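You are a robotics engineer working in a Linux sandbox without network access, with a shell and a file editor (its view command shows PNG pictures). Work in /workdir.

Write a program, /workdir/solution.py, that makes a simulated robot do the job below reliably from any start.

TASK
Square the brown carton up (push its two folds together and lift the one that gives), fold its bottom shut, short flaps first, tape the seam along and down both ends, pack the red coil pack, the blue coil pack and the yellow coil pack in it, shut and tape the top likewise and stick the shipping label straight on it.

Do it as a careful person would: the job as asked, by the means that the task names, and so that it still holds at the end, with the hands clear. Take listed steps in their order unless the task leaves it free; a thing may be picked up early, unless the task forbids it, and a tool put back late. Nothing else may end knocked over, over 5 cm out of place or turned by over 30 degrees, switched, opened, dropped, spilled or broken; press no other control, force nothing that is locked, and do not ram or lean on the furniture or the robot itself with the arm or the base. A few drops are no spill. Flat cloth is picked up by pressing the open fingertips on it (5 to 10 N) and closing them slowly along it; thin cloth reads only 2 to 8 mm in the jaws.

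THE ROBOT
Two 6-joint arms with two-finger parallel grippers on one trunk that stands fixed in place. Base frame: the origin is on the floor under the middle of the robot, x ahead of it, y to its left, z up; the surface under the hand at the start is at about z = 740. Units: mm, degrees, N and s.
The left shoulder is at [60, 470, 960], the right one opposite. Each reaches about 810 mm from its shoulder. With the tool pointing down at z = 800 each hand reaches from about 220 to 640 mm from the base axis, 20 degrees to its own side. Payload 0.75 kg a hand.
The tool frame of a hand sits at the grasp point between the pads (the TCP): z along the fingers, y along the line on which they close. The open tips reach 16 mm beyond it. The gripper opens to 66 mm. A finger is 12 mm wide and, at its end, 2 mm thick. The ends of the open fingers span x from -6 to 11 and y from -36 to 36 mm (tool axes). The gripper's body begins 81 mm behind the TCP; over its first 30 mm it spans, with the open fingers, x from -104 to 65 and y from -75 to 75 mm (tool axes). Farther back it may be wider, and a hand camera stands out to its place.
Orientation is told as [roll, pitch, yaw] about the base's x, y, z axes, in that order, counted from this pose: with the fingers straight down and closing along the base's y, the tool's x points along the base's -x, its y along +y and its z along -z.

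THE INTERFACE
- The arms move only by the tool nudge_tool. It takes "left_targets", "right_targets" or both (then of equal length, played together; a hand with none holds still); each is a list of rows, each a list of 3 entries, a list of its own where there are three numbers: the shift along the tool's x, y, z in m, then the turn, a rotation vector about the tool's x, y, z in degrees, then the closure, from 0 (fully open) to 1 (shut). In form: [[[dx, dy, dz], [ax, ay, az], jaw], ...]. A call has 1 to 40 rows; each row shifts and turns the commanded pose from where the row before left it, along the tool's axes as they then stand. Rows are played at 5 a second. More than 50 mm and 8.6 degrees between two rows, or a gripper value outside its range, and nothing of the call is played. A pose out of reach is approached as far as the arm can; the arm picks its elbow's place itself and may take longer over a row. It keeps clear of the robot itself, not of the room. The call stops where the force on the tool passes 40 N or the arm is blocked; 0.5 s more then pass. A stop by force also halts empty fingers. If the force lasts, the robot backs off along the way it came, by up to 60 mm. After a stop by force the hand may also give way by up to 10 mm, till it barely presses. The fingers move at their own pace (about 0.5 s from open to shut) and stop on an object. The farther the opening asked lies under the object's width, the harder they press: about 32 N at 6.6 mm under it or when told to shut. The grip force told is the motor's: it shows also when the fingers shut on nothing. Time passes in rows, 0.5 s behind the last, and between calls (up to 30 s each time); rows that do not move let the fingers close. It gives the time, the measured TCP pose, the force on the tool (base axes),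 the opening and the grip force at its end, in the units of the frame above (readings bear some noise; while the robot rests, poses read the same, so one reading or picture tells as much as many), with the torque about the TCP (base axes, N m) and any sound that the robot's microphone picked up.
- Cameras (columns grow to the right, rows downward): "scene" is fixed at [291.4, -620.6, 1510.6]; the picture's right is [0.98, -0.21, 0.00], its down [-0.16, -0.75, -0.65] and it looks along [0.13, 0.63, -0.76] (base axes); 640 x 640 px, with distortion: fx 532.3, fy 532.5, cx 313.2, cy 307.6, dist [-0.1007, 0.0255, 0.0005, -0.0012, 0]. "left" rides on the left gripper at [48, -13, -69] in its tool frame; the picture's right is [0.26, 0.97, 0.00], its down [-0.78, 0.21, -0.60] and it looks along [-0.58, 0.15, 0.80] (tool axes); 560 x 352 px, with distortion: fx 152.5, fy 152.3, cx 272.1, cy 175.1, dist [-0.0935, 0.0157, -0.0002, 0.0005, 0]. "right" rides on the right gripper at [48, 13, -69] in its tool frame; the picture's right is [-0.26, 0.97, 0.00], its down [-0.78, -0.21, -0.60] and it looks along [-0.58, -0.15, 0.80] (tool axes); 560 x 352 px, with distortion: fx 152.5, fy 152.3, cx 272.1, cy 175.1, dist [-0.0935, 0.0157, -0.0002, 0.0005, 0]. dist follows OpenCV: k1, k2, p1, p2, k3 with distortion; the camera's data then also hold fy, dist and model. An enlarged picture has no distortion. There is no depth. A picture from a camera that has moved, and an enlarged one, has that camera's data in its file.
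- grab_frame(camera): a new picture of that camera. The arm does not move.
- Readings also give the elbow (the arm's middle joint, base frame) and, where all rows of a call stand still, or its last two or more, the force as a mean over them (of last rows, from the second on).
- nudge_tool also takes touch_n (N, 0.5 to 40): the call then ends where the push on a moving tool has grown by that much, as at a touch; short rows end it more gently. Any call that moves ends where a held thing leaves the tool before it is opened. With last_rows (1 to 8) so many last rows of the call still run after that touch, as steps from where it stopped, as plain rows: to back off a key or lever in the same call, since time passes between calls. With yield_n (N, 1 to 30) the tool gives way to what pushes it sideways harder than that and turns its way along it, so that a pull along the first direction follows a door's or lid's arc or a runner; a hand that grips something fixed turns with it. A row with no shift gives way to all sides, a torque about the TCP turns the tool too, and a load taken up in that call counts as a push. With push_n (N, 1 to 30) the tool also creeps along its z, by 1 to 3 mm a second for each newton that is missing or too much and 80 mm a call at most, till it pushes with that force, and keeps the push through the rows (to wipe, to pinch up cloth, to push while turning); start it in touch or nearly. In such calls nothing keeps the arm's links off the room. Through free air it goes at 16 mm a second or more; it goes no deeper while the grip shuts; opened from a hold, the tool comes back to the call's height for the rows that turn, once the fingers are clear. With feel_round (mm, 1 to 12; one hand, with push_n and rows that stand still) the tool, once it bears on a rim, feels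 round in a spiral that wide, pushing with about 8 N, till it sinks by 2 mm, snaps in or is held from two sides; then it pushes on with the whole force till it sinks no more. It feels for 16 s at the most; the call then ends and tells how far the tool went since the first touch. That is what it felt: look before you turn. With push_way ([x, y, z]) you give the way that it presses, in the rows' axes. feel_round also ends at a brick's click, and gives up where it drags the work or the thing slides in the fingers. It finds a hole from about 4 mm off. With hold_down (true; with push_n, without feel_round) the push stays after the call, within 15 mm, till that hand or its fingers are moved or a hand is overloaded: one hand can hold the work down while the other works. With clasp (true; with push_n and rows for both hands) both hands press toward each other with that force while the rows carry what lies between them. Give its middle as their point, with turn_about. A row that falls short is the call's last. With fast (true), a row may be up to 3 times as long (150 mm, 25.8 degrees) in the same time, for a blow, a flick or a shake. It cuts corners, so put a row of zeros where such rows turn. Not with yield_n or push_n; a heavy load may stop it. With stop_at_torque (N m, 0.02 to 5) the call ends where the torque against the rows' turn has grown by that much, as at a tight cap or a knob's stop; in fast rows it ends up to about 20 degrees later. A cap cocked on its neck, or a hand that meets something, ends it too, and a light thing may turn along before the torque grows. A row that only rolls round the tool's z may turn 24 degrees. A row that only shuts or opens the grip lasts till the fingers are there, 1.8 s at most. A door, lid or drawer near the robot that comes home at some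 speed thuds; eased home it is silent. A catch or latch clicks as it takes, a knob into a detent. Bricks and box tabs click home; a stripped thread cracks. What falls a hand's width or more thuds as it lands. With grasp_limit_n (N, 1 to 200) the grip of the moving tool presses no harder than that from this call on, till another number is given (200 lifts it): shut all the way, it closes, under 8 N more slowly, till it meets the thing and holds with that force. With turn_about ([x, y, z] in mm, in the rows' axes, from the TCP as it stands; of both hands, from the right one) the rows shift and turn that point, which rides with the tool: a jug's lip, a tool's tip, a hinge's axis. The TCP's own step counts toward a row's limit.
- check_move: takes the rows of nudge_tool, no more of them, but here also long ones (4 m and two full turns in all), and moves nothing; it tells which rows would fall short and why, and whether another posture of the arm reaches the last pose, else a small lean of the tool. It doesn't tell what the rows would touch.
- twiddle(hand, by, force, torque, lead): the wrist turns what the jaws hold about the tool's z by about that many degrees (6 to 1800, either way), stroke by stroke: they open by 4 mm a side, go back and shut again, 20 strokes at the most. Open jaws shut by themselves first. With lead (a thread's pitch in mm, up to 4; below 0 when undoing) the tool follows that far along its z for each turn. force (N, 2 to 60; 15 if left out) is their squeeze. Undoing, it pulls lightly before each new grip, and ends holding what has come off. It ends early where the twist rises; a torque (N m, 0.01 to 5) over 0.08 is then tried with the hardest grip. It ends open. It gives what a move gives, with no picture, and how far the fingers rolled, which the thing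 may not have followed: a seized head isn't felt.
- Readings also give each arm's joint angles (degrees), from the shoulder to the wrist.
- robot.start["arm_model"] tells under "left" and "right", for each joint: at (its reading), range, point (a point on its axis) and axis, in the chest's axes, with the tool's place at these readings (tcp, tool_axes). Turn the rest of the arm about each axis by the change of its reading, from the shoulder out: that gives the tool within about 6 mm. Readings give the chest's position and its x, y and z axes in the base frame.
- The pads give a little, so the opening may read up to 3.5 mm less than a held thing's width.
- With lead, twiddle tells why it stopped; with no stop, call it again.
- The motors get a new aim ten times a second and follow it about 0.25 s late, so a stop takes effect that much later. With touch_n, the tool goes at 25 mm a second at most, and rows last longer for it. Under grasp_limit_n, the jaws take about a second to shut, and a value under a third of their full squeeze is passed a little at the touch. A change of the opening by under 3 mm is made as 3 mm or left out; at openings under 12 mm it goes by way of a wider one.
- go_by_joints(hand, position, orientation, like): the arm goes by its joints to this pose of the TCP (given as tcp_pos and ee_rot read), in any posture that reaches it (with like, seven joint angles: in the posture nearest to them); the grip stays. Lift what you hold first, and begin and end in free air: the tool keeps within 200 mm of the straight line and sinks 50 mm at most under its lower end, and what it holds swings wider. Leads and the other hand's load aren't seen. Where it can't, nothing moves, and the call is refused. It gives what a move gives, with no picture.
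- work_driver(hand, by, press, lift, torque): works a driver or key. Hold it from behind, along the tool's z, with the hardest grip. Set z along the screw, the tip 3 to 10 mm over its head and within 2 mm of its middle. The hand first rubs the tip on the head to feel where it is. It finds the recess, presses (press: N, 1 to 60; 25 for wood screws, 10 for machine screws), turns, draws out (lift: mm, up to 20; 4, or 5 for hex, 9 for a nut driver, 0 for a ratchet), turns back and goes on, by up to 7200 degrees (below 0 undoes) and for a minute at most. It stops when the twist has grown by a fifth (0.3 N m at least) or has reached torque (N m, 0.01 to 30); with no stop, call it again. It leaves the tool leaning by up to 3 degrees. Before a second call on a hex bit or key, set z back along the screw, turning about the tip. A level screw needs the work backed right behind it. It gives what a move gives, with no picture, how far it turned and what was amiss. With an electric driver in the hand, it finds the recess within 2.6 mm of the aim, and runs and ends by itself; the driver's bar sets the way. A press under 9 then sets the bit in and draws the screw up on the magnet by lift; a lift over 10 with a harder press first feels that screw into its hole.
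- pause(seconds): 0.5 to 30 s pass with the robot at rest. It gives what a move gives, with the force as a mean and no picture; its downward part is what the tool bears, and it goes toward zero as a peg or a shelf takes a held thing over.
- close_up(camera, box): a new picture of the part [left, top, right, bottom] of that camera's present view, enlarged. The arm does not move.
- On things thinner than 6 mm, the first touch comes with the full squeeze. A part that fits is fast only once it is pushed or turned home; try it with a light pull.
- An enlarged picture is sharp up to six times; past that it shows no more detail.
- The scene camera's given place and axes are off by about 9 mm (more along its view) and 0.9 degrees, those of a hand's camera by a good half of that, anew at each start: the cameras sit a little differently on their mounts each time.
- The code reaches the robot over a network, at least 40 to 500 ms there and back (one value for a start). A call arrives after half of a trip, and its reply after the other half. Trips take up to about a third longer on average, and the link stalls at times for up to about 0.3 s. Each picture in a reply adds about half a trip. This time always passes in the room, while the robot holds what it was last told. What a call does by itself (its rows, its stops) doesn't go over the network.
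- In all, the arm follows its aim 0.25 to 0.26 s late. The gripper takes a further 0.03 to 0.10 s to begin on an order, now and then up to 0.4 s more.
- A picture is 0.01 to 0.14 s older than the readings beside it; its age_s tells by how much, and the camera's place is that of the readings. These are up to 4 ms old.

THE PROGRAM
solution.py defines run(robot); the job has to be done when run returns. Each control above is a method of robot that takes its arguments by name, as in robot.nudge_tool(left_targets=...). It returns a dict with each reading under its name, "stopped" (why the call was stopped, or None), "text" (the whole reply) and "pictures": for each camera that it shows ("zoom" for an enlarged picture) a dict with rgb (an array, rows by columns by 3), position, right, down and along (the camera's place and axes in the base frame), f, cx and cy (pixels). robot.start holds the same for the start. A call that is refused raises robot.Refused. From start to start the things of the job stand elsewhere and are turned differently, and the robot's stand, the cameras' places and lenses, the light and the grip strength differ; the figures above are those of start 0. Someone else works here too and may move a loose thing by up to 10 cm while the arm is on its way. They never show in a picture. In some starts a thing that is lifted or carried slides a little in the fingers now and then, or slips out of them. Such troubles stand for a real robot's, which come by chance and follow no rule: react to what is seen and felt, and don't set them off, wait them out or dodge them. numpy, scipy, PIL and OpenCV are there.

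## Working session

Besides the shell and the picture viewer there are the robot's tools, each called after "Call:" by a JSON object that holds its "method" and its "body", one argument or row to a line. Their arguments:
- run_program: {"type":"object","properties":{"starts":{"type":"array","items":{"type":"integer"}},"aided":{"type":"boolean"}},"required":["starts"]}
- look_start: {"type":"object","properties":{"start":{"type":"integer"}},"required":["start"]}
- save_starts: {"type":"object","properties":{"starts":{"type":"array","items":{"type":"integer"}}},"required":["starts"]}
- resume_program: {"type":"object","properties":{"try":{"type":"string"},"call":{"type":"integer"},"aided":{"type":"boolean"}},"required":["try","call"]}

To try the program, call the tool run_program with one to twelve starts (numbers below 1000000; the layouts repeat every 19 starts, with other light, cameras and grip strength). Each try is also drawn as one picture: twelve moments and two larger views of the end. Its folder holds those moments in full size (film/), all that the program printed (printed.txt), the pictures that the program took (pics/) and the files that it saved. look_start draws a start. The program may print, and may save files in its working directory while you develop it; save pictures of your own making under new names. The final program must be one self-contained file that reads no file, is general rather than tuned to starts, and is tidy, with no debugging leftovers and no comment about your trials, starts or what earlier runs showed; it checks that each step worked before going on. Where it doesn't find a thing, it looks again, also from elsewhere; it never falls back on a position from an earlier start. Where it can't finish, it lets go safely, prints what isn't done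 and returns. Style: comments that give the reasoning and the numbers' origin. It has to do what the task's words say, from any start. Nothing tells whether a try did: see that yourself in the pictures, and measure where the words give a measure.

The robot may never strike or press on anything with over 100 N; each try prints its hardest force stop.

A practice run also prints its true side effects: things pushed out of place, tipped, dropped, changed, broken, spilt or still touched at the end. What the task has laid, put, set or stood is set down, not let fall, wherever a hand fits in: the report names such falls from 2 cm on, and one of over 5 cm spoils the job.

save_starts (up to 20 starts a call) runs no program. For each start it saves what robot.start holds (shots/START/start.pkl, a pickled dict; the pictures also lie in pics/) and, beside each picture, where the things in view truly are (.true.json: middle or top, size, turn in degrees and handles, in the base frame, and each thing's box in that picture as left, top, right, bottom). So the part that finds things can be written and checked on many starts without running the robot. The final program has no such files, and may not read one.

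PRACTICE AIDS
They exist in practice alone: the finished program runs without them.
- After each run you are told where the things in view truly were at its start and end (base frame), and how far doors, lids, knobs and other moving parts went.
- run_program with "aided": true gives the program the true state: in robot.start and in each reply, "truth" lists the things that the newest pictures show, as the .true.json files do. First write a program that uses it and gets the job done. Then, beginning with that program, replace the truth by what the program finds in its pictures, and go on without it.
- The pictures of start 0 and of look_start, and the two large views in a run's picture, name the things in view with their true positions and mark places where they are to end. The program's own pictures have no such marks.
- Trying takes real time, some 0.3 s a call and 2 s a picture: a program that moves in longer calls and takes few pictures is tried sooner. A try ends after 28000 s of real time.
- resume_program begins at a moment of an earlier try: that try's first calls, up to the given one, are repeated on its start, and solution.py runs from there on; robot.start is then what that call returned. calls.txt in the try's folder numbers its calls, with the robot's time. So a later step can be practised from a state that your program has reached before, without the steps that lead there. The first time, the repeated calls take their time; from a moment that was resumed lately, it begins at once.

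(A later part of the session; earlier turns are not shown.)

```bash
cd /workdir && cat parts/60_motion.py
```

```text
# ------------------------------------------------------------------------------------ moving

# The joints are springs with friction, so each aim is led by what the joint will lag: its load over its
# stiffness (N m per radian), and its friction (degrees) in the way it last moved. The robot carries
# only 71 % of its own weight by itself, and the shoulder's friction grows with its load.
STIFFNESS = vec(200, 80, 155, 46, 107, 22)
FRICTION = vec(0.13, 0.3, 0.45, 0.2, 0.25, 0.2)
FRICTION_BY_LOAD = vec(0, 0.12, 0, 0, 0, 0)
UNCARRIED = 0.29
ROW_SHIFT, ROW_TURN, ROWS = 48, 8.4, 40        # just under what a row and a call of nudge_tool may hold
CLEAR_FIELD = 10                               # a hand camera sees freely to 20 degrees either side of this angle to the tool's z
NO_FORCE = (np.zeros(3), FINGERTIP)


class Stopped(Trouble):
    """The robot ended a move early."""


class Arm:
    """One arm's aim. Postures are those of a flawless arm, poses true ones; `joints` and `read` are readings.

    `holds` names what it carries, `load` is that thing's (weight, centre in tool axes) and `cargo` its
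    balls. `push` is the (force, point in tool axes) with which the arm is to press on the work.
    """

    def __init__(self, hand, reply):
        self.hand = hand
        self.errors = np.zeros(12)
        self.aim = np.delete(reply[f'{hand}_joint angles'], 2)
        self.lead = np.zeros(6)
        self.opening = OPEN
        self.push, self.pushing = NO_FORCE, np.zeros(3)
        self.command = None
        self.unload()
        self.take(reply)

    def unload(self):
        self.holds, self.load, self.cargo = None, (0, FINGERTIP), np.zeros((0, 4))

    def take(self, reply):
        R = Rotation.from_euler('xyz', reply[f'{self.hand}_ee_rot'], degrees=True).as_matrix() @ FINGERS_DOWN
        self.read = Pose(vec(*reply[f'{self.hand}_tcp_pos']), R)
        self.width = reply[f'{self.hand}_gripper_width']
        self.joints = nearest_posture(self.hand, *self.read[:2], np.delete(reply[f'{self.hand}_joint angles'], 2))

    @property
    def goal(self):
        return Pose(*forward(self.hand, self.aim)[:2], self.opening)

    @property
    def pose(self):
        return true_pose(self.hand, self.joints, self.errors)

    @property
    def tip(self):
        pose = self.pose
        return pose.p + pose.R @ FINGERTIP

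    @property
    def offset(self):
        """How far the fingertips are from their goal: what they touch is not quite where it was thought."""
        goal = self.goal
        return self.tip - goal.p - goal.R @ FINGERTIP

    def aim_where_it_is(self):
        self.aim, self.lead = nearest_posture(self.hand, *self.pose[:2], self.joints), np.zeros(6)
        self.push, self.pushing = NO_FORCE, np.zeros(3)

    def balls(self, opening=None):
        return np.vstack([hand_balls(self.hand, self.width if opening is None else opening), self.cargo])

    def aim_at(self, posture):
        """Take a new aim; returns the pose to tell the robot so that the arm gets there."""
        self.lead = np.clip(self.lead + (posture - self.aim) / 0.25, -1, 1)
        self.aim = posture
        chain = forward(self.hand, posture)
        own = own_weight_torques(self.hand, chain)
        extra = (joint_torques(self.hand, chain, chain.p + chain.R @ self.load[1], Z * self.load[0])
                 + joint_torques(self.hand, chain, chain.p + chain.R @ self.push[1], self.pushing))
        lag = self.lead * (FRICTION + FRICTION_BY_LOAD * np.abs(own + extra)) + np.degrees((UNCARRIED * own + extra) / STIFFNESS)
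        return Pose(*forward(self.hand, joints_for(self.hand, posture, self.errors) + lag)[:2], self.opening)


class Body:
    """The robot: its two arms, its cameras and its ears."""

    def __init__(self, robot):
        self.robot = robot
        pictures = robot.start['pictures']
        self.arms = {hand: Arm(hand, robot.start) for hand in HANDS}
        self.left, self.right = self.arms.values()
        self.errors = np.zeros(len(ERROR_SPREAD))
        self.casts = {camera: colour_cast(picture['rgb']) for camera, picture in pictures.items()}
        self.mounts = {}
        for hand, arm in self.arms.items():
            camera = camera_pose(pictures[hand])
            self.mounts[hand] = Pose(arm.read.R.T @ (camera.p - arm.read.p), arm.read.R.T @ camera.R)
        self.room = Room(pictures['scene']['position'])
        self.heard = []

    def adopt(self, errors):
        self.errors = errors
        for hand, arm in self.arms.items():
            arm.errors = errors[ARM_ERRORS[hand]]
            arm.aim_where_it_is()

    def view(self, camera, picture):
        mount, joints = camera_pose(picture), None
        if camera in HANDS:
            pose, mount = mount, self.mounts[camera]
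            R = pose.R @ mount.R.T
            joints = nearest_posture(camera, pose.p - R @ mount.p, R, self.arms[camera].joints)
        return View(camera, picture, mount, joints, self.casts[camera]).place(self.errors)

    def look(self, camera):
        return self.view(camera, self.robot.grab_frame(camera=camera)['pictures'][camera])

    def call(self, control, moving=(), **arguments):
        try:
            reply = getattr(self.robot, control)(**arguments)
        except self.robot.Refused as refusal:
            reply = {'stopped': f'refused: {refusal}'}
        else:
            for arm in self.arms.values():
                arm.take(reply)
            self.heard += [sound.strip() for line in reply['text'].splitlines() if line.startswith('heard:')
                           for sound in line[6:].split(',')]
        if reply['stopped'] or 'out of reach' in reply['text']:
            for arm in moving:
                # The robot now holds the arm where it is, so its command is known but for the joints' friction.
                arm.aim_where_it_is()
                arm.command = arm.aim_at(arm.aim)
            raise Stopped(reply['stopped'] or 'a pose was out of reach')

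    def pause(self, seconds):
        self.call('pause', seconds=seconds)

    def swing(self, arm, posture):
        """Go by the joints. This alone passes a straight wrist, and it makes the commanded pose known."""
        told = arm.aim_at(posture)
        self.call('go_by_joints', [arm], hand=arm.hand, position=told.p.tolist(),
                  orientation=Rotation.from_matrix(told.R @ FINGERS_DOWN).as_euler('xyz', degrees=True).tolist(),
                  like=np.insert(joints_for(arm.hand, posture, arm.errors), 2, 0).tolist())
        arm.command = told

    def play(self, tracks):
        """Take the arms through equally long lists of (posture, opening), a row or more for each."""
        for arm in tracks:
            if arm.command is None:
                self.swing(arm, arm.aim)
        rows = {arm: [] for arm in tracks}
        count = len(next(iter(tracks.values())))
        for i, entries in enumerate(zip(*tracks.values())):
            told = {}
            for arm, (posture, arm.opening) in zip(tracks, entries):
                # A change of push is spread over the first five rows.
                arm.pushing = arm.pushing + (arm.push[0] - arm.pushing) / max(min(count, 5) - i, 1)
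                told[arm] = arm.aim_at(posture)
            parts = max(rows_between(arm.command, pose, ROW_SHIFT, ROW_TURN) for arm, pose in told.items())
            for arm, pose in told.items():
                steps = [between(arm.command, pose, t) for t in np.linspace(0, 1, parts + 1)]
                rows[arm] += [[(a.R.T @ (b.p - a.p) / 1000).tolist(), turn_of(a.R.T @ b.R).tolist(), 1 - arm.opening / OPEN]
                              for a, b in zip(steps, steps[1:])]
                arm.command = pose
        for first in range(0, len(rows[arm]), ROWS):
            self.call('nudge_tool', tracks, **{f'{arm.hand}_targets': rows[arm][first:first + ROWS] for arm in tracks})

    def move(self, paths, step=25, turn=5.5, settle=0):
        """Straight moves of one or both hands through lists of poses, by `step` mm and `turn` degrees a row."""
        arms = [self.arms[hand] for hand in paths]
        tracks = {arm: [(arm.aim, arm.opening)] for arm in arms}
        previous = [arm.goal for arm in arms]
        for poses in zip(*paths.values()):
            parts = max(rows_between(a, b, step, turn) for a, b in zip(previous, poses))
            for track, arm, a, b in zip(tracks.values(), arms, previous, poses):
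                opening = track[-1][1] if b.opening is None else float(b.opening)
                for t in np.linspace(0, 1, parts + 1)[1:]:
                    posture = nearest_posture(arm.hand, *between(a, b, t)[:2], track[-1][0])
                    if np.abs(posture - track[-1][0]).max() > 70 or posture[2] < ELBOW_OFFSET + 8 \
                            or (np.clip(posture, *JOINT_RANGE) != posture).any():
                        raise Trouble(f'the {arm.hand} arm cannot follow its path')
                    track.append((posture, opening))
            previous = poses
        self.play({arm: track[1:] + track[-1:] * settle for arm, track in tracks.items()})

    def go(self, hand, *poses, **pace):
        self.move({hand: poses}, **pace)

    def shift(self, hand, by, **pace):
        self.go(hand, shifted(self.arms[hand].goal, by), **pace)

    def grip(self, hand, opening):
        """Open or shut the fingers; with their delay they need four rows. Returns the width they reach."""
        self.go(hand, self.arms[hand].goal._replace(opening=opening), settle=3)
        return self.arms[hand].width

    def feel_down(self, poses):
        """Lower hands through their poses, 2 mm at a time, till something stops them. Returns how far from the poses that was."""
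        found = {}
        for up in range(3, -12, -2):
            heights = {hand: self.arms[hand].tip[2] for hand in poses if hand not in found}
            self.move({hand: [shifted(poses[hand], Z * up)] for hand in heights}, settle=1)
            for hand, height in heights.items():
                arm = self.arms[hand]
                if height - arm.tip[2] < 0.7 and arm.offset[2] > 1.8:
                    found[hand] = Z * (up + arm.offset[2])
            if len(found) == len(poses):
                return found
        raise Trouble('the fingers do not find the table')

    def relax(self):
        """Have both hands stop pressing with their next move."""
        self.left.push = self.right.push = NO_FORCE

    def distance_for(self, hand, but=()):
        """Distance from the room and from the other arm, as a function of points."""
        other = self.right if hand == 'left' else self.left
        centres, radii = arm_balls(other.hand, other.aim, other.balls())

        def distance(points):
            apart = np.sqrt(np.maximum((points ** 2).sum(-1)[..., None] - 2 * points @ centres.T + (centres ** 2).sum(1), 0))
            return np.minimum(self.room.distance(points, but), (apart - radii).min(-1))
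        return distance

    def travel(self, hand, posture, opening=None):
        """A free move, round whatever is in the way; what is carried tilts by some 25 degrees at most.
        The fingers take their opening on the way."""
        arm = self.arms[hand]
        opening = arm.opening if opening is None else float(opening)
        route = find_route(hand, arm.aim, posture, arm.balls(max(opening, arm.width)), self.distance_for(hand),
                           0.45 if arm.holds else 2)
        track = []
        for a, b in zip(route, route[1:]):
            postures = np.linspace(a, b, int(np.abs((b - a) * vec(1.3, 1.3, 1.3, 1, 1, 1)).sum() / 11) + 2)
            if a[4] * b[4] < 0:
                enter, leave = np.clip((np.sign(a[4]) * vec(20, -20) - a[4]) / (b[4] - a[4]), 0, 1)
                track += [(q, opening) for q in np.linspace(a, a + (b - a) * enter, int(len(postures) * enter) + 2)]
                self.play({arm: track})
                self.swing(arm, a + (b - a) * leave)
                track, postures = [], np.linspace(arm.aim, b, int(len(postures) * (1 - leave)) + 2)
            track += [(q, opening) for q in postures[1:]]
        self.play({arm: track + track[-1:]})

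    def back_off(self, hand):
        """Let go of a flap or a handle, and draw the hand out of the work. What it carries is lifted straight up."""
        arm = self.arms[hand]
        points, radii = arm_balls(hand, arm.aim, arm.balls())
        if (self.distance_for(hand)(points) - radii).min() < CLEARANCE:
            if not arm.holds:
                self.grip(hand, min(arm.width + 24, OPEN))
                self.shift(hand, Z * 10 - arm.goal.R[:, 2] * 45, step=10)
            self.shift(hand, Z * 70, step=15)
        arm.command = None

    def approach(self, hand, poses):
        """Travel to the first of the poses, in the posture that suits all of them."""
        postures, room = room_along(hand, *stacked(poses))
        best = np.argmax(np.minimum(room, 15) - np.abs(postures[:, 0] - self.arms[hand].aim).sum(1) / 60)
        if room[best] < -20:
            raise Trouble(f'the {hand} arm does not reach the work')
        self.travel(hand, postures[best, 0], poses[0].opening)

    def viewpoints(self, hand, target, distance, slants):
        """Postures, clear of everything, from which the hand's camera sees the target past the fingers;
        `slants` are degrees from straight down. Also the cameras' bearings."""
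        grid = vec(*itertools.product(range(0, 360, 20), slants, range(0, 360, 30)))
        R = about(2, grid[:, 0]) @ about(1, grid[:, 1]) @ about(2, grid[:, 2]) @ FINGERS_DOWN
        camera = target - R[..., 2] * distance
        R = R @ about(1, CLEAR_FIELD)
        postures = inverse(hand, camera - R @ self.mounts[hand].p, R).reshape(-1, 6)
        bearings = np.tile(grid[:, 0], 2)
        usable = (room_in_joints(postures) > 8) & (np.abs(postures[:, 4]) > 25)
        postures, bearings = postures[usable], bearings[usable]
        points, radii = arm_balls(hand, postures, self.arms[hand].balls(OPEN))
        clear = (self.distance_for(hand)(points) - radii).min(1) > CLEARANCE + 5
        return postures[clear], bearings[clear]

    def look_at(self, hand, shape, distance, slants, side=None):
        """A picture of the shape from a handy viewpoint that shows most of it, if may be from the bearing `side`."""
        points = shape.samples(60)
        for slants in (slants, range(0, 70, 11)):
            postures, bearings = self.viewpoints(hand, points.mean(0), distance, slants)
            if len(postures):
                break
        else:
            raise Trouble(f'the {hand} camera has no place to look from')
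        tool = forward(hand, postures)
        seen = (points - tool.p[:, None]) @ tool.R - self.mounts[hand].p
        shown = np.abs(np.degrees(np.arctan2(-seen[..., 0], seen[..., 2])) - CLEAR_FIELD) < 20
        effort = np.abs(postures - self.arms[hand].aim).sum(1) / 10 - 100 * shown.mean(1)
        if side is not None:
            effort += np.abs(wrapped(bearings - side))
        self.travel(hand, postures[effort.argmin()])
        return self.look(hand)


def rows_between(a, b, step, turn):
    return max(1, math.ceil(max(np.linalg.norm(b.p - a.p) / step, np.linalg.norm(turn_of(a.R.T @ b.R)) / turn) - 1e-6))


def stacked(poses):
    return np.array([pose.p for pose in poses]), np.array([pose.R for pose in poses])
```

```bash
cd /workdir && cat parts/70_poses.py
```

```text
# ---------------------------------------------------------------- the hands' poses for each step

def leaning(way, lean, down=-Z):
    """Tool axes with the fingers `lean` degrees from `down` toward `way`, the camera behind them."""
    return tool_frame(down * cos(lean) + way * sin(lean), down * sin(lean) - way * cos(lean))


TIP_EDGE = vec(-6, 0, 16)


def edge_pose(point, way, lean, opening=OPEN, down=-Z):
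    """A leaning hand with the leading edge of its fingertips at `point`."""
    R = leaning(way, lean, down)
    return Pose(point - R @ TIP_EDGE, R, opening)


def both(pose_of, *states):
    """Paths of both hands through pose_of(hand, *state)."""
    return {hand: [pose_of(hand, *state) for state in states] for hand in HANDS}


OVERBENT = 136                                 # the walls spring back by 46 degrees, and do not bend farther than this


def pushing_run(hand, point, way, length):
    """Shut fingers that come down beside a point of the flat carton's rim and push it along `way`. They lean
    away from the shoulder as far as reach demands; past 15 degrees they would ride up on what is ahead of them."""
    out = at_height(point - SHOULDER[hand], 0)
    lean = min(np.interp(np.linalg.norm(out), [430, 700], [0, 40]), 15 if unit(out) @ way > 0.3 else 40)
    R = leaning(unit(out), lean)
    tip = at_height(point, TABLE + 2.5 + 8.5 * sin(lean)) - way * (2 + 8.5 * abs(R[:, 0] @ way))
    return {hand: [tip_pose(tip + way * far + Z * up, R, 0) for far, up in ((-12, 60), (-12, 0), (length, 0), (length - 10, 0), (length - 10, 60))]}


def fold_stop(carton, gap=0, up=0, lean=16):
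    """The left fingertips on the table against the carton's left fold. The push has to run through the
    hinges, 4 mm above the table: at a lean of 16 degrees the 17 mm wide tips touch at that height."""
    fold = at_height(carton.point(-LENGTH / 2 - WIDTH / 2 * cos(carton.wall) - gap, 0, 0), TABLE + 17 * sin(lean) + up)
    return edge_pose(fold, carton.along, lean)


def fold_lifter(carton, wall, gap=0, up=0):
    """The right fingertips at the right fold, which gives: it swings up about the lower wall's right
    hinge. The fingers right themselves as it rises, so that their edge stays in the groove between the boards."""
    hinge = at_height(carton.point(LENGTH / 2 - WIDTH / 2 * cos(carton.wall), 0, 0), TABLE + BOARD)
    fold = hinge + (carton.along * cos(wall) + Z * sin(wall)) * (WIDTH + gap) + Z * up
    return edge_pose(fold, -carton.along, np.interp(wall, [20, 70, 85, 140], [33, 8, 0, -25]))


def squaring_runs(carton):
    walls = np.linspace(carton.wall, OVERBENT, 8)
    return [{'left': [fold_stop(carton, 12, 60), fold_stop(carton), fold_stop(carton, lean=30)],
             'right': [fold_lifter(carton, carton.wall, 12, 60), *(fold_lifter(carton, wall) for wall in walls)]}]


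def opened(carton, wall=90):
    """The lying carton with its end walls at another angle and its lower wall where it was."""
    centre = carton.point(WIDTH / 2 * (cos(wall) - cos(carton.wall)), 0, 0)
    return replace(carton, x=centre[0], y=centre[1], wall=wall)


# A quarter turn of the carton about its length, clasped between the ends of the fingers, which alone
# grip well. `hold` and `camera` are (across, up) from its middle before the turn; they are chosen so that
# the hands stay high and their rails and cameras clear of the table before and after.
Tumble = namedtuple('Tumble', 'hold camera turn')
BOTTOM_UP, BACK_DOWN, TOP_UP = Tumble((-5, 42), (0, -1), -90), Tumble((40, 10), (-1, 0), 90), Tumble((36, 38), (-1, 0), 90)


def clasp(hand, tumble, centre, yaw, part=0, gap=0):
    R = about(2, yaw) @ about(0, tumble.turn * part)
    camera = R @ vec(0, *tumble.camera)
    point = centre + R @ vec(SIDE[hand] * (END + gap), *tumble.hold) - camera * 8.5
    return edge_pose(point, -SIDE[hand] * R[:, 0], 83, 56, camera)


def clasp_runs(carton, tumble, part):
    """Coming to the carton before the turn (part 0), or leaving it after (part 1)."""
    return both(clasp, *((tumble, carton.centre + Z * up, carton.yaw, part, gap) for up, gap in ((65, 22), (0, 14), (0, 0))),
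                (tumble, at_height(carton.centre, 915), carton.yaw, 0.5))


def squeeze(hand, carton, gap=0, up=0):
    """Open fingers on an end wall, to slide and turn the standing carton. The hands lean outward as
    far as the flaps' height demands, and the left one, which has farther to reach, always."""
    lean = 38 if hand == 'left' else np.interp(min(carton.flaps), [0, 30, 90], [35, 20, 12])
    return edge_pose(carton.point(SIDE[hand] * (END + gap), 0, 15 + up), -SIDE[hand] * carton.along, lean)


def squeeze_runs(carton):
    return both(squeeze, (carton, 22, 70), (carton, 14), (carton,))


def corner_cradle(hand, carton, gap=0, up=0):
    """Fingers 40 mm apart astride the near left or the far right corner, which reaches 20 mm in between them."""
    outward = SIDE[hand] * heading(carton.yaw + carton.wall / 2)
    corner = carton.centre + SIDE[hand] * (carton.along * END + heading(carton.yaw + carton.wall) * (WIDTH / 2 + BOARD))
    return edge_pose(corner + outward * (gap - 20) + Z * up, -outward, 38, 40)


def short_flap(hand, carton, angle, gap=0):
    """Two fingertips, so that the walls do not shear, on a short flap bent by `angle`. At a lean of 44
    degrees the rails pass beyond the long flaps' ends, and the two hands' brackets clear each other."""
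    out = SIDE[hand] * carton.along
    way, face = Z * cos(angle) - out * sin(angle), out * cos(angle) + Z * sin(angle)
    tip = (carton.point(SIDE[hand] * (END - BOARD / 2), 0, SHORT_HINGE) + way * np.interp(angle, [0, 50, 90, 120], [62, 60, 45, 36])
           + face * (BOARD / 2 + gap + 8.5 * abs(cos(angle + 44))))
    return tip_pose(tip, leaning(-out, 44), 46)


def wedge(carton, up, opening=OPEN):
    """The right hand upright over the gap between the short flaps; opened, it holds both of them down."""
    return Pose(carton.point(0, -5, LONG_HINGE + 16 + up), tool_frame(-Z, -carton.across), opening)


def long_flap(hand, carton, angle, back=0, opening=0):
    """A hand pinching the corner of a long flap on its own side: the left the far flap, the right the near one."""
    side = SIDE[hand]
    way = Z * cos(angle) + side * carton.across * sin(angle)
    R = leaning(-side * carton.along, 55, -way)
    return Pose(carton.point(side * 100, -side * (WIDTH + BOARD) / 2, LONG_HINGE) + way * 63 - R[:, 2] * back, R, opening)


# At CREASED degrees the finger under a long flap all but touches the end wall. Held there, the flaps
# spring back to about 45, and leave the short ones at about 85.
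CREASED, LOOSE = 77, (85, 85, 45, 45)


def folding_runs(carton):
    return [both(short_flap, (carton, 0, 45), (carton, 60), (carton, 120)), {'right': [wedge(carton, 90), wedge(carton, -18)]},
            both(long_flap, (carton, 0, 60, 50), (carton, 0), (carton, 40), (carton, CREASED))]


def flap_holder(carton, up):
    """The open left fingers on both long flaps, at the end that the tape reaches last."""
    return tip_pose(carton.point(-60, -2, TOP + 8.5 + up), leaning(heading(carton.yaw - 8), 50), OPEN)


def carton_holder(carton, up):
    """The shut left fingers on the far flap, beside the tape's way."""
    return edge_pose(carton.point(-40, 55, TOP + 2.5 + up), heading(carton.yaw - 52), 58, 0)


def gun_pick(gun, up=0, opening=None):
    """The upright hand over the lying gun's handle, its camera toward the nose."""
    return Pose(gun.centre + gun.axes @ (GUN_HOLD + Z * (12 + up)), tool_frame(-Z, gun.axes[:, 0]), opening)


def gun_raised(gun, angle, up=0, tilt=0):
    """The hand that has raised the gun by `angle` about its nose's lower edge, and then by `up`; it may tilt nose up."""
    nose = vec(226, 0, -25)
    tip = gun.centre + gun.axes @ (GUN_HOLD + nose - about(1, angle) @ nose + Z * (up - 4))
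    return tip_pose(tip, gun_pick(gun).R @ about(1, tilt))


def roller_at(carton, held, way, up, lean):
    """The hand that has the roller's axle `way` mm along the seam from the carton's middle, toward its
    left end, and `up` above its top. The gun points down at lean 0; below 0 its handle leads."""
    nose = -Z * cos(lean) - carton.along * sin(lean)
    R = columns(nose, np.cross(-carton.across, nose), -carton.across) @ held.R.T
    return Pose(carton.point(-way, 0, TOP + up) - R @ (held.p + held.R @ ROLLER), R)


ON_WALL, ON_TOP = END + ROLLER_RADIUS, ROLLER_RADIUS + 2
STEEP = -60                                    # the lean at which the roller, not the blade, meets the far end
TAIL = -43                                     # the roller goes this far down the ends, for tails as on the card


def taping_runs(carton):
    held = gun_in_hand(GUN_SWING)
    roller = ((-ON_WALL - 22, TAIL + 10, 3), (-ON_WALL, TAIL, 3), (-ON_WALL, ON_TOP, -3), (-50, ON_TOP, -18), (85, ON_TOP, -40),
              (ON_WALL, ON_TOP, STEEP), (ON_WALL, TAIL, STEEP), (ON_WALL + 35, TAIL, -36))
    return [{'left': [flap_holder(carton, 85), flap_holder(carton, 0)], 'right': [roller_at(carton, held, *r) for r in roller]},
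            {'left': [carton_holder(carton, 40), carton_holder(carton, 0)]}]


def gun_cargo(held):
    return cargo_balls(GUN.body.placed(held.p, held.R))


def pack_grip(centre, axes, up=0, opening=None):
    """A hand on a pack's long sides, 30 mm beyond its middle and leaning back by 26 degrees: in the
    carton, the bracket then passes the far flap and the camera the near one."""
    return tip_pose(centre + axes @ vec(30, 0, 7) + Z * up, axes @ leaning(X, 26), opening)


def pack_slot(carton, slot):
    """Centre and axes of a pack as it touches the carton's floor in slot -1, 0 or 1. In the outer slots
    it is rolled by 20 degrees, which keeps the hand's rail off the short flap."""
    axes = about(2, carton.yaw + 90) @ about(0, -20 * slot) @ about(1, 5)
    rest = np.abs(axes[2]) @ PACK_SIZE / 2
    return carton.point(66 * slot, 10, BOARD / 2 - SHORT_HINGE + rest), axes


SLOTS = dict(zip(COLOURS, (0, 1, -1)))


def packing_run(hand, centre, axes, height=170):
    return {hand: [pack_grip(centre, axes, up, OPEN) for up in (height, height / 3, 0)]}


def packing_runs(carton):
    return [packing_run('right', *pack_slot(carton, slot)) for slot in SLOTS.values()]


def label_grip(label, along, up, pitch, opening):
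    """Fingers above and below a label, their tips `along` it from its middle."""
    way = label.axes[:, 0]
    return tip_pose(label.centre + way * along + Z * up, tool_frame(way * cos(pitch) - Z * sin(pitch), leftward(way)), opening)


def peeling_run(label):
    """Up to the label's overhanging end, and with it up and back."""
    return [label_grip(label, along, up, 25, opening)
            for along, up, opening in ((-95, 25, 30), (-70, 0, 30), (-42, -2, 30), (-47, 15, 0), (-55, 40, 0), (-70, 75, 0), (-90, 130, 0))]


def swept_by(hand, poses, below):
    """The space that the lower parts of a hand take up in these poses."""
    balls = hand_balls(hand, 30)
    return Boxes((centre, np.eye(3), [1.8 * radius] * 3) for pose in poses
                 for centre, radius in zip(pose.p + balls[:, :3] @ pose.R.T, balls[:, 3]) if centre[2] - radius < below)


def label_place(carton):
    """The card shows the label in the middle of one long flap, its length along the seam."""
    x, y, z = carton.point(0, -LABEL_WIDTH / 2 + 1, TOP)
    return Thing(LABEL_SHEET, LABEL_SHEET, z, x, y, carton.yaw + 180)


def label_wiper(label, along, up, opening):
    way = label.axes[:, 0]
    return edge_pose(label.centre + way * along + Z * up, way, 30, opening)


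def labelling_runs(carton):
    label = label_place(carton)
    return [{'right': [label_grip(label, along, up, 40, 0) for along, up in ((-3, 130), (-41, 4), (-90, 7))]},
            {'right': [label_wiper(label, 45, 40, 54), label_wiper(label, -48, 0, 54)]}]


def cargo_balls(shape, spacing=40):
    points = shape.samples(spacing)
    return np.c_[points, np.full(len(points), spacing * 0.45)]


# ------------------------------------------------------------------- where the carton should stand

ENOUGH = 22                                    # degrees or mm to spare, beyond which more is no better
HERE = np.zeros((1, 3))


def room_for(room, runs, places, cargo=(), but=('carton',)):
    """What is to spare, in degrees of the joints and mm from other things, when the runs
    ({hand: poses}) are shifted by each of the places."""
    spare = np.full(len(places), float(ENOUGH))
    runs = [(hand, poses) for run in runs for hand, poses in run.items()]
    for hand, poses in runs:
        p, R = stacked(poses)
        spare = np.minimum(spare, room_along(hand, places[:, None] + p, R)[1].max(0))
    hopeful = spare > -15
    for hand, poses in runs:
        balls = np.vstack([hand_balls(hand, poses[-1].opening or 20), *(b for h, b in cargo if h == hand)])
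        points = places[hopeful, None, None] + np.array([pose.p + balls[:, :3] @ pose.R.T for pose in poses])
        spare[hopeful] = np.minimum(spare[hopeful], (room.above_table(points, but) - balls[:, 3]).min((1, 2)) + 5)
    return spare


def room_for_carton(room, carton, places, avoid=Boxes()):
    """Likewise for the carton itself: clear of other things and of the space to avoid, and on the table but for a corner's tip."""
    points = places[:, None] + carton.shape().samples(45)
    corners = [carton.point(s * END, n * (TOP if carton.lying else WIDTH / 2 + BOARD), 0) for s in (-1, 1) for n in (-1, 1)]
    inside = -on_grid(room.from_table, places[:, None] + corners).max(1)
    apart = np.minimum(room.above_table(points, ('carton',)), avoid.distance(points)).min(1)
    return np.minimum(apart - 15, 14 + np.where(inside > 0, 0.6, 0.3) * inside)


def stands(room, carton, yaws, runs_for, cargo=()):
    """Places for the carton on a 10 mm grid, as (what is to spare for runs_for(carton), carton)."""
    places = vec(*itertools.product(range(270, 500, 10), range(-360, 30, 10), [0]))
    found = []
    for yaw in yaws:
        origin = carton.moved(0, 0, yaw)
        spare = room_for_carton(room, origin, places)
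        usable = spare > -10
        spare = np.minimum(spare[usable], room_for(room, runs_for(origin), places[usable], cargo))
        found += [(s, carton.moved(x, y, yaw)) for s, (x, y, _) in zip(spare, places[usable])]
    return found


def best_stand(candidates, near, weight=0.03):
    """The roomiest stand; each mm of way from `near` counts as `weight` against it, each degree as twice that."""
    def merit(candidate):
        spare, carton = candidate
        return spare - weight * (math.hypot(carton.x - near.x, carton.y - near.y) + 2 * abs(carton.yaw - near.yaw))

    if not candidates:
        raise Trouble('the table has no room for the carton')
    return max(candidates, key=merit)[1]


def best_push(room, carton, target):
    """The first of the fewest pushes on its rim that bring the flat carton to the target: the run, and the carton after it.

    Friction is spread over a radius of about 110 mm, so a push that passes the middle at `lever`
    turns the carton by lever / (110^2 + lever^2) radians a mm. A degree counts as 2.5 mm.
    """
    rim = [(carton.point(side * (LENGTH + WIDTH + BOARD) / 2, at, 0), -side * carton.along) for side in (-1, 1) for at in (-95, 0, 95)]
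    rim += [(carton.point(at, side * (LONG_HINGE + FLAP), 0), -side * carton.across) for side in (-1, 1) for at in (-150, -80, 0, 80, 150)]
    pushes, effects = [], []
    for point, way in rim:
        spare, hand = max((room_for(room, [pushing_run(hand, point, way, 40)], HERE)[0], hand) for hand in HANDS)
        if spare > 3:
            lever = np.cross(point - carton.centre, way)[2]
            pushes.append((hand, point, way))
            effects.append(vec(*way[:2] * 110 ** 2, math.degrees(lever)) / (110 ** 2 + lever ** 2))
    now, worth = vec(carton.x, carton.y, carton.yaw), vec(1, 1, 2.5)
    if pushes:
        wanted = (vec(target.x, target.y, target.yaw) - now) * worth
        lengths = nnls(np.vstack([(effects * worth).T, np.full(len(pushes), 0.1)]), np.r_[wanted, 0])[0]
        for most, i in itertools.product((70, 30), np.argsort(-lengths)[:3]):
            length = min(lengths[i], most)
            run, after = pushing_run(*pushes[i], length), carton.moved(*now + effects[i] * length)
            if length > 4 and room_for(room, [run], HERE)[0] > -5 and room_for_carton(room, after, HERE)[0] > 5:
                return run, after
    return None, carton


def best_slide(room, carton, yaws, runs_for, cargo, avoid):
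    """The best way to slide the carton along its length, turn it to one of the yaws, and slide it
    along its length again, so that runs_for(carton) has room. Returns what is to spare and the stops."""
    ticks = np.arange(-150, 151, 10)
    pivots = at_height(carton.centre, 0) + ticks[:, None] * carton.along
    found = []
    for yaw in yaws:
        turning = [carton.moved(0, 0, angle) for angle in np.linspace(carton.yaw, yaw, 4)]
        spare = np.min([np.minimum(room_for_carton(room, c, pivots), room_for(room, [both(squeeze, (c,))], pivots)) for c in turning], 0) + 8
        usable = np.flatnonzero(spare > min(spare.max() - 5, 5))
        first, second = (grid.ravel() for grid in np.meshgrid(usable, ticks))
        origin = turning[-1]
        places = pivots[first] + second[:, None] * origin.along
        spare = np.min([spare[first], room_for_carton(room, origin, places, avoid),
                        room_for(room, [squeeze_runs(origin)], places) + 8, room_for(room, runs_for(origin), places, cargo)], 0)
        merit = spare - 0.03 * (np.abs(ticks[first]) + np.abs(second) + 2 * abs(yaw - carton.yaw))
        i = merit.argmax()
        stops = [carton.moved(*pivots[first[i], :2], carton.yaw), carton.moved(*pivots[first[i], :2], yaw), carton.moved(*places[i, :2], yaw)]
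        found.append((merit[i], spare[i], stops))
    return max(found, key=lambda entry: entry[0])[1:]


def gun_berth(room, gun, carton):
    """Where to slide the gun so that its handle is out of the hands' way: swung toward the robot
    about the roll, which carries the weight and so stays well on the table."""
    hub = GUN_HUB.centres[0]
    others = ('gun', 'carton')
    found = []
    for turn, x, y in itertools.product(range(0, 51, 10), range(-60, 61, 20), range(-100, 1, 20)):
        roll = gun.centre + gun.axes @ hub + vec(x, y, 0)
        berth = gun.moved(*(roll - about(2, gun.yaw + turn) @ hub)[:2], gun.yaw + turn)
        points = berth.bulk().samples(40)
        spare = min(room.above_table(points, others).min() - 30, -on_grid(room.from_table, roll[None])[0] - 70,
                    room_for(room, [{'right': [gun_pick(gun), gun_pick(berth)]}], HERE, but=others)[0])
        found.append((min(spare, 20) + 0.1 * min(carton.shape().distance(points).min(), 150) - 0.02 * (turn + math.hypot(x, y)), berth))
    return max(found, key=lambda entry: entry[0])[1]


def relay_spot(room):
    """The roomiest place on the table where both hands reach a pack, and what is to spare there."""
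    places = vec(*itertools.product(range(260, 480, 10), range(-120, 100, 10), [0]))
    found = []
    for yaw in range(-45, 16, 15):
        pack = replace(PACK, z=TABLE + PACK_SIZE[2] / 2, yaw=yaw)
        points = places[:, None] + pack.bulk().samples(27)
        spare = np.min([room.above_table(points).min(1) - 20, -on_grid(room.from_table, points).max(1) - 10,
                        room_for(room, [packing_run(hand, pack.centre, pack.axes, 70) for hand in HANDS], places, but=())], 0)
        found.append((spare.max(), pack.moved(*places[spare.argmax(), :2], yaw)))
    return max(found, key=lambda entry: entry[0])
```

```bash
cd /workdir && cat parts/50_room.py parts/75_roller.py; cat src/whole.py dryall.sh brief.sh build.sh; sed -n 1,200p dry.py
```

```text
# ----------------------------------------------------------------------------- keeping clear

CELL = 10
GRID = np.stack(np.meshgrid(np.arange(120, 1000, CELL), np.arange(-1000, 800, CELL), [TABLE], indexing='ij'), -1)[:, :, 0]
CLUTTER_TOP = TABLE + 160                      # heaps of cloth stand up to 145 high
CLEARANCE = 25                                 # kept on free moves: several times the arm's lag and sag


def on_grid(values, points):
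    cells = np.moveaxis((points[..., :2] - GRID[0, 0, :2]) / CELL, -1, 0)
    return ndimage.map_coordinates(values, cells, order=1, mode='nearest')


def signed_distance(region):
    """Distance from a region of the grid, below 0 within it."""
    if not region.any():
        return np.full(region.shape, 1e3)
    outside, inside = ndimage.distance_transform_edt(~region), ndimage.distance_transform_edt(region)
    return np.where(region, 0.5 - inside, outside - 0.5) * CELL


class Room:
    """What the arms must not meet: the table, the robot, the things of the job by name, and clutter,
    which is whatever else hides the table. Until the table is mapped, all of it counts as cluttered."""

    def __init__(self, scene_camera):
        self.fixed = PLATFORM + block(*scene_camera, (160, 160, 160))
        for shoulder in SHOULDER.values():
            self.fixed += block(*shoulder - Z * 60, (190, 190, 240))
        self.things = {}
        self.from_clutter = np.full(GRID.shape[:2], -1e3)
        self.from_table = np.full(GRID.shape[:2], -1e3)

    def supposing(self, name, thing):
        """The room as it would be with a thing elsewhere."""
        room = copy.copy(self)
        room.things = {**self.things, name: thing.bulk()}
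        return room

    def map_table(self, views):
        green = np.any([view.read(ndimage.binary_erosion(view.mask('table')), GRID) for view in views], 0)
        green = ndimage.binary_opening(green)
        table = cv2.fillConvexPoly(np.zeros(green.shape, np.uint8), cv2.convexHull(cv2.findNonZero(np.uint8(green))), 1) > 0
        # Known things hide a little more than they stand on, and slivers along the edge are no clutter.
        known = sum(self.things.values(), Boxes()).distance(GRID) < 35
        self.from_clutter = signed_distance(ndimage.binary_opening(table & ~green & ~known, iterations=2))
        self.from_table = signed_distance(table)

    def on_bare_table(self, origin, rays):
        """Which lines of sight end well inside the table's edge and pass the other things by. The floor,
        the tape roll and a pack's shaded side all have nearly the carton's colour."""
        ends = origin + rays * (TABLE - origin[2]) / np.minimum(rays[:, 2:], -1e-3)
        others = sum((shape for name, shape in self.things.items() if name != 'carton'), Boxes())
        return (on_grid(self.from_table, ends) < -15) & (others.miss(origin, rays) > 10)

    def above_table(self, points, but=()):
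        """Distance of points from all that stands on or by the table, but the named things."""
        shapes = sum((shape for name, shape in self.things.items() if name not in but), self.fixed)
        aside, above = on_grid(self.from_clutter, points), points[..., 2] - CLUTTER_TOP
        clutter = np.hypot(np.maximum(aside, 0), np.maximum(above, 0)) + np.minimum(np.maximum(aside, above), 0)
        return np.minimum(shapes.distance(points), clutter)

    def distance(self, points, but=()):
        return np.minimum(self.above_table(points, but), points[..., 2] - TABLE)


def find_route(hand, start, goal, tool_balls, distance, sway=2):
    """Postures that lead from start to goal, joined by straight moves of the joints, clear of
    everything by CLEARANCE; near the two ends only by as much as those allow. The upward direction
    in tool axes strays from those at the ends by `sway`, or by more where there is no such way.

    Shortest paths are tried through a net of postures above and between the ends, and only the
    links on such a path are checked.
    """
    ends = np.stack([start, goal])
    end_points, radii = arm_balls(hand, ends, tool_balls)
    end_room, end_ups = distance(end_points) - radii, forward(hand, ends).R[:, 2]

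    def clear(postures):
        points, ups = arm_balls(hand, postures, tool_balls)[0], forward(hand, postures).R[:, 2]
        allowed = (end_room[:, None] - 3 + 0.15 / scatter ** 2 * np.linalg.norm(points - end_points[:, None], axis=-1)).min(0)
        return ((distance(points) - radii >= np.minimum(allowed, CLEARANCE)).all(1) & (points[..., 2].max(1) < 1420)
                & (np.abs(ups - np.clip(ups, end_ups.min(0), end_ups.max(0))).max(1) < sway * scatter))

    raised = [nearest_posture(hand, p + Z * up - R[:, 2] * back, R, q) for q in ends for p, R in [forward(hand, q)[:2]]
              for up, back in ((0, 0), (50, 0), (110, 0), (180, 0), (20, 50), (80, 60))]
    rng = np.random.default_rng(0)
    for scatter in (1, 1.6, 2.4):
        blends = start + rng.random((200, 1)) * (goal - start)
        nodes = np.vstack([raised, blends + rng.normal(vec(0, -8, -5, 0, 0, 0), vec(10, 12, 12, 15, 15, 15) * scatter, (200, 6))])
        # The robot may refuse to pass a straight wrist while other joints move, so that is done between twin postures.
        twins = [np.where(np.arange(6) == 4, bend, nodes[:90]) for bend in (-23, 23) if start[4] * goal[4] < 0]
        nodes = np.vstack([nodes, *twins])
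        nodes = np.vstack([ends, nodes[clear(nodes) & (room_in_joints(nodes) > 3) & (np.abs(nodes[:, 4]) > 22)]])
        gaps = (nodes[:, None] - nodes) * vec(1, 1, 1, 0.6, 0.6, 0.4)
        costs = np.linalg.norm(gaps, axis=-1) + 8
        costs[(np.outer(nodes[:, 4], nodes[:, 4]) < 0) & (np.abs(np.delete(gaps, 4, -1)).max(-1) > 0.1)] = 0
        checked = set()
        for _ in range(400):
            before = dijkstra(costs, indices=0, return_predecessors=True)[1]
            path = [1]
            while path[-1] > 0:
                path.append(before[path[-1]])
            if path[-1] < 0:
                break
            for a, b in zip(path, path[1:]):
                if (a, b) not in checked and not clear(np.linspace(nodes[a], nodes[b], int(costs[a, b] / 2))).all():
                    costs[a, b] = costs[b, a] = 0
                    break
                checked.add((a, b))
            else:
                return nodes[path[::-1]]
    raise Trouble(f'no clear way for the {hand} arm')


def room_along(hand, p, R):
    """For runs of poses (along the last axis but the vector's), each of the two postures and the
    degrees it has to spare: from the joints' limits, and from a straight wrist, which cannot be steered."""
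    postures = inverse(hand, p, R)
    room = np.minimum(room_in_joints(postures), np.abs(postures[..., 4]) - 5).min(-1)
    jumps = np.abs(np.diff(postures, axis=-2)).max((-1, -2), initial=0)
    return postures, np.where(jumps < 130, room, -90)


# ------------------------------------------------------------------------------- laying tape

PLAY = 6                                       # degrees that the gun twists in the jaws when its roller is pushed
TWIST_PER_MM = 4.8                             # ... and by which that pries them open


class Roller:
    """Steers the held gun by its roller. Places are `way` along the seam and `up` from the carton's top.

    Tape sticks only where the roller presses, and is heard to rip off the roll every 19 mm. The force that it
    takes depends on the arm's friction, so on each wall it is raised until a rip is heard. Round the
    corners the roller goes without force; it would jump them and tear the tape.
    """

    def __init__(self, body, carton, hold, width):
        self.body, self.arm, self.carton, self.hold = body, body.right, carton, hold
        self.axes = columns(-carton.along, carton.across, Z)
        self.width, self.twisting = width, 1
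        self.bias = np.zeros(3)

    @property
    def twist(self):
        return self.twisting * np.clip((self.arm.width - self.width) * TWIST_PER_MM, 0, PLAY)

    def held(self, twist):
        return gun_in_hand(*self.hold, twist)

    def axle(self, twist):
        held = self.held(twist)
        return held.p + held.R @ ROLLER

    def pose(self, way, up, lean, twist=0):
        return shifted(roller_at(self.carton, self.held(twist), way, up, lean), self.axes @ self.bias)

    def go(self, way, up, lean, push=(0, 0), twist=0, trim=0, **pace):
        """Move, pushing (onward, down). Along the axes in `trim`, what the roller lacks is added to later moves.
        Returns what was heard."""
        before = len(self.body.heard)
        self.arm.push = (self.axes @ vec(push[0], 0, -push[1]), self.axle(0))
        self.body.go('right', self.pose(way, up, lean, twist), step=4, **pace)
        tool = self.arm.pose
        self.lack = (self.carton.point(-way, 0, TOP + up) - tool.p - tool.R @ self.axle(self.twist)) @ self.axes
        self.bias += 0.7 * self.lack * trim
        return self.body.heard[before:]

    def press(self, way, up, lean, forces, twist=None):
        """Raise the push on a wall till a rip is heard. Returns the force."""
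        for force in forces:
            if 'rip' in self.go(way, up, lean, (force, 0), twist or self.twist, Y + Z, settle=3):
                break
        return force

    def climb(self):
        """Start the tape on the right end, and bring the roller up onto the top."""
        for gap in (18, 6):
            self.go(-ON_WALL - gap, TAIL, 3, trim=Y + Z)
        force = self.press(-ON_WALL, TAIL, 3, range(3, 12, 2), PLAY)
        for up in (-29, -10):
            force = self.press(-ON_WALL, up, 3, (min(force + 1, 10), min(force + 3, 11)), PLAY) - 1
        self.go(-ON_WALL - 2, -8, 0, settle=3)
        self.go(-ON_WALL + 2, ON_TOP, -3, trim=Y)
        self.go(-END + 8, ON_TOP + 3, -8, trim=X + Y)
        self.go(-END + 13, ON_TOP, -8, (0, 2), settle=1)
        self.go(-END + 18, ON_TOP, -9, (1, 6), 2, settle=2)

    def finish(self):
        """Roll on to the left end and down it, the handle leading ever more, then raise the handle till the blade cuts."""
        for way, lean in ((25, -30), (70, -38), (82, -40)):
            self.go(way, ON_TOP, lean, (2, 7), PLAY, X + Y)
        # The top's last rip comes 19 mm before its end, and tells better than the readings how far the roller is.
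        for way in range(88, 113, 4):
            if 'rip' in self.go(way, ON_TOP, -42, (2, 7), PLAY, Y) and way > 88:
                break
        self.go(way + 3, ON_TOP, -42, (2, 7), PLAY, Y)
        self.go(END - 14, ON_TOP + 2, -55)
        self.twisting = -1
        self.go(ON_WALL - 2, ON_TOP, STEEP)
        self.go(ON_WALL + 6, -6, STEEP, trim=X + Y + Z)
        force = self.press(ON_WALL, -6, STEEP, range(0, -19, -3))
        for up in (-28, TAIL):
            self.go(ON_WALL, up, STEEP, (force - 2, 0), -PLAY, Y)
        for lean in range(-48, -17, 6):
            if 'snap' in self.go(ON_WALL, TAIL, lean, (force, 0), -PLAY, turn=2, settle=1):
                break
        self.go(ON_WALL + 37, TAIL + 10, -40)


import sys; sys.path.insert(0,'/workdir/src')
from rig import *
def run(robot):
    if isinstance(robot,Dry):
        J=upgrade(resume(robot,'069_start'+os.environ['START'],'survey')); first=1; job.TRIES=1
        rs=job.__dict__.setdefault('_rs',job.relay_spot)
        def spot(room): x=rs(room); log('~ relay',int(x[0])); return x
        job.relay_spot=spot; log('=== start',os.environ['START'])
    else: J=begin(robot); first=0
    watch_bring(J); watch_route(J); watch_tape(J); watch_steps(J,first)
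#!/bin/bash
cd /workdir; ./build.sh; cp solution.py tmp/keep.py; cp src/whole.py solution.py; timeout 570 python3 dry.py ${@:-0 1 3 7 8 13 14 15} | grep -v "dry ok" | uniq | cut -c1-300; cp tmp/keep.py solution.py
grep -v "^## check\|tape \[\|relay\|pack \|recover\|GAVE" tmp/log.txt | uniq | cut -c1-200 | tr '\n' ' ' | sed 's/===/\n/g' | cut -c1-500
#!/bin/bash
# brief.sh RUN : troubles of each start of a run
for d in /workdir/runs/$1*; do echo "== $(basename $d) $(grep -c '## check' $d/log.txt) steps, $(grep '## check' $d/log.txt | tail -1 | cut -d' ' -f3-5)"; grep "TROUBLE\|GAVE\|!!\|route \|tape \[" $d/log.txt | cut -c1-${W:-260}; grep -A12 Traceback $d/printed.txt | tail -5; done
#!/bin/bash
cd /workdir; cat parts/*.py > job.py; python3 -m pyflakes job.py 2>/dev/null; python3 -c "import job"
import sys,os,pickle,runpy,time; sys.path.insert(0,'/workdir/src'); os.chdir('/workdir/tmp')
if os.path.exists('log.txt'): os.remove('log.txt')
import rig
import job,re
# in a dry run the checks on what was felt are switched off
src=open('/workdir/job.py').read(); i=src.index('class Job:')
exec(compile(src[:i].count('\n')*'\n'+re.sub(r"raise Trouble\(f?['\"][^\n]*(fingers|tape|hand|label|not s|does not l|moved)[^\n]*\)\n",'pass\n',src[i:]),'/workdir/job.py','exec'),job.__dict__); rig.Job=job.Job
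for s in sys.argv[1:] or ['5']:
    os.environ['START']=s
    R=rig.Dry(pickle.load(open(f'/workdir/shots/{s}/start.pkl','rb'))); t=time.time()
    try: runpy.run_path('/workdir/solution.py')['run'](R); print(s,'dry ok, rows',R.rows,'cpu',round(time.time()-t,1))
    except Exception as e:
        import traceback; print(s,[l.strip()[15:] for l in traceback.format_exc().split('\n') if 'workdir' in l][1:],repr(e))
```

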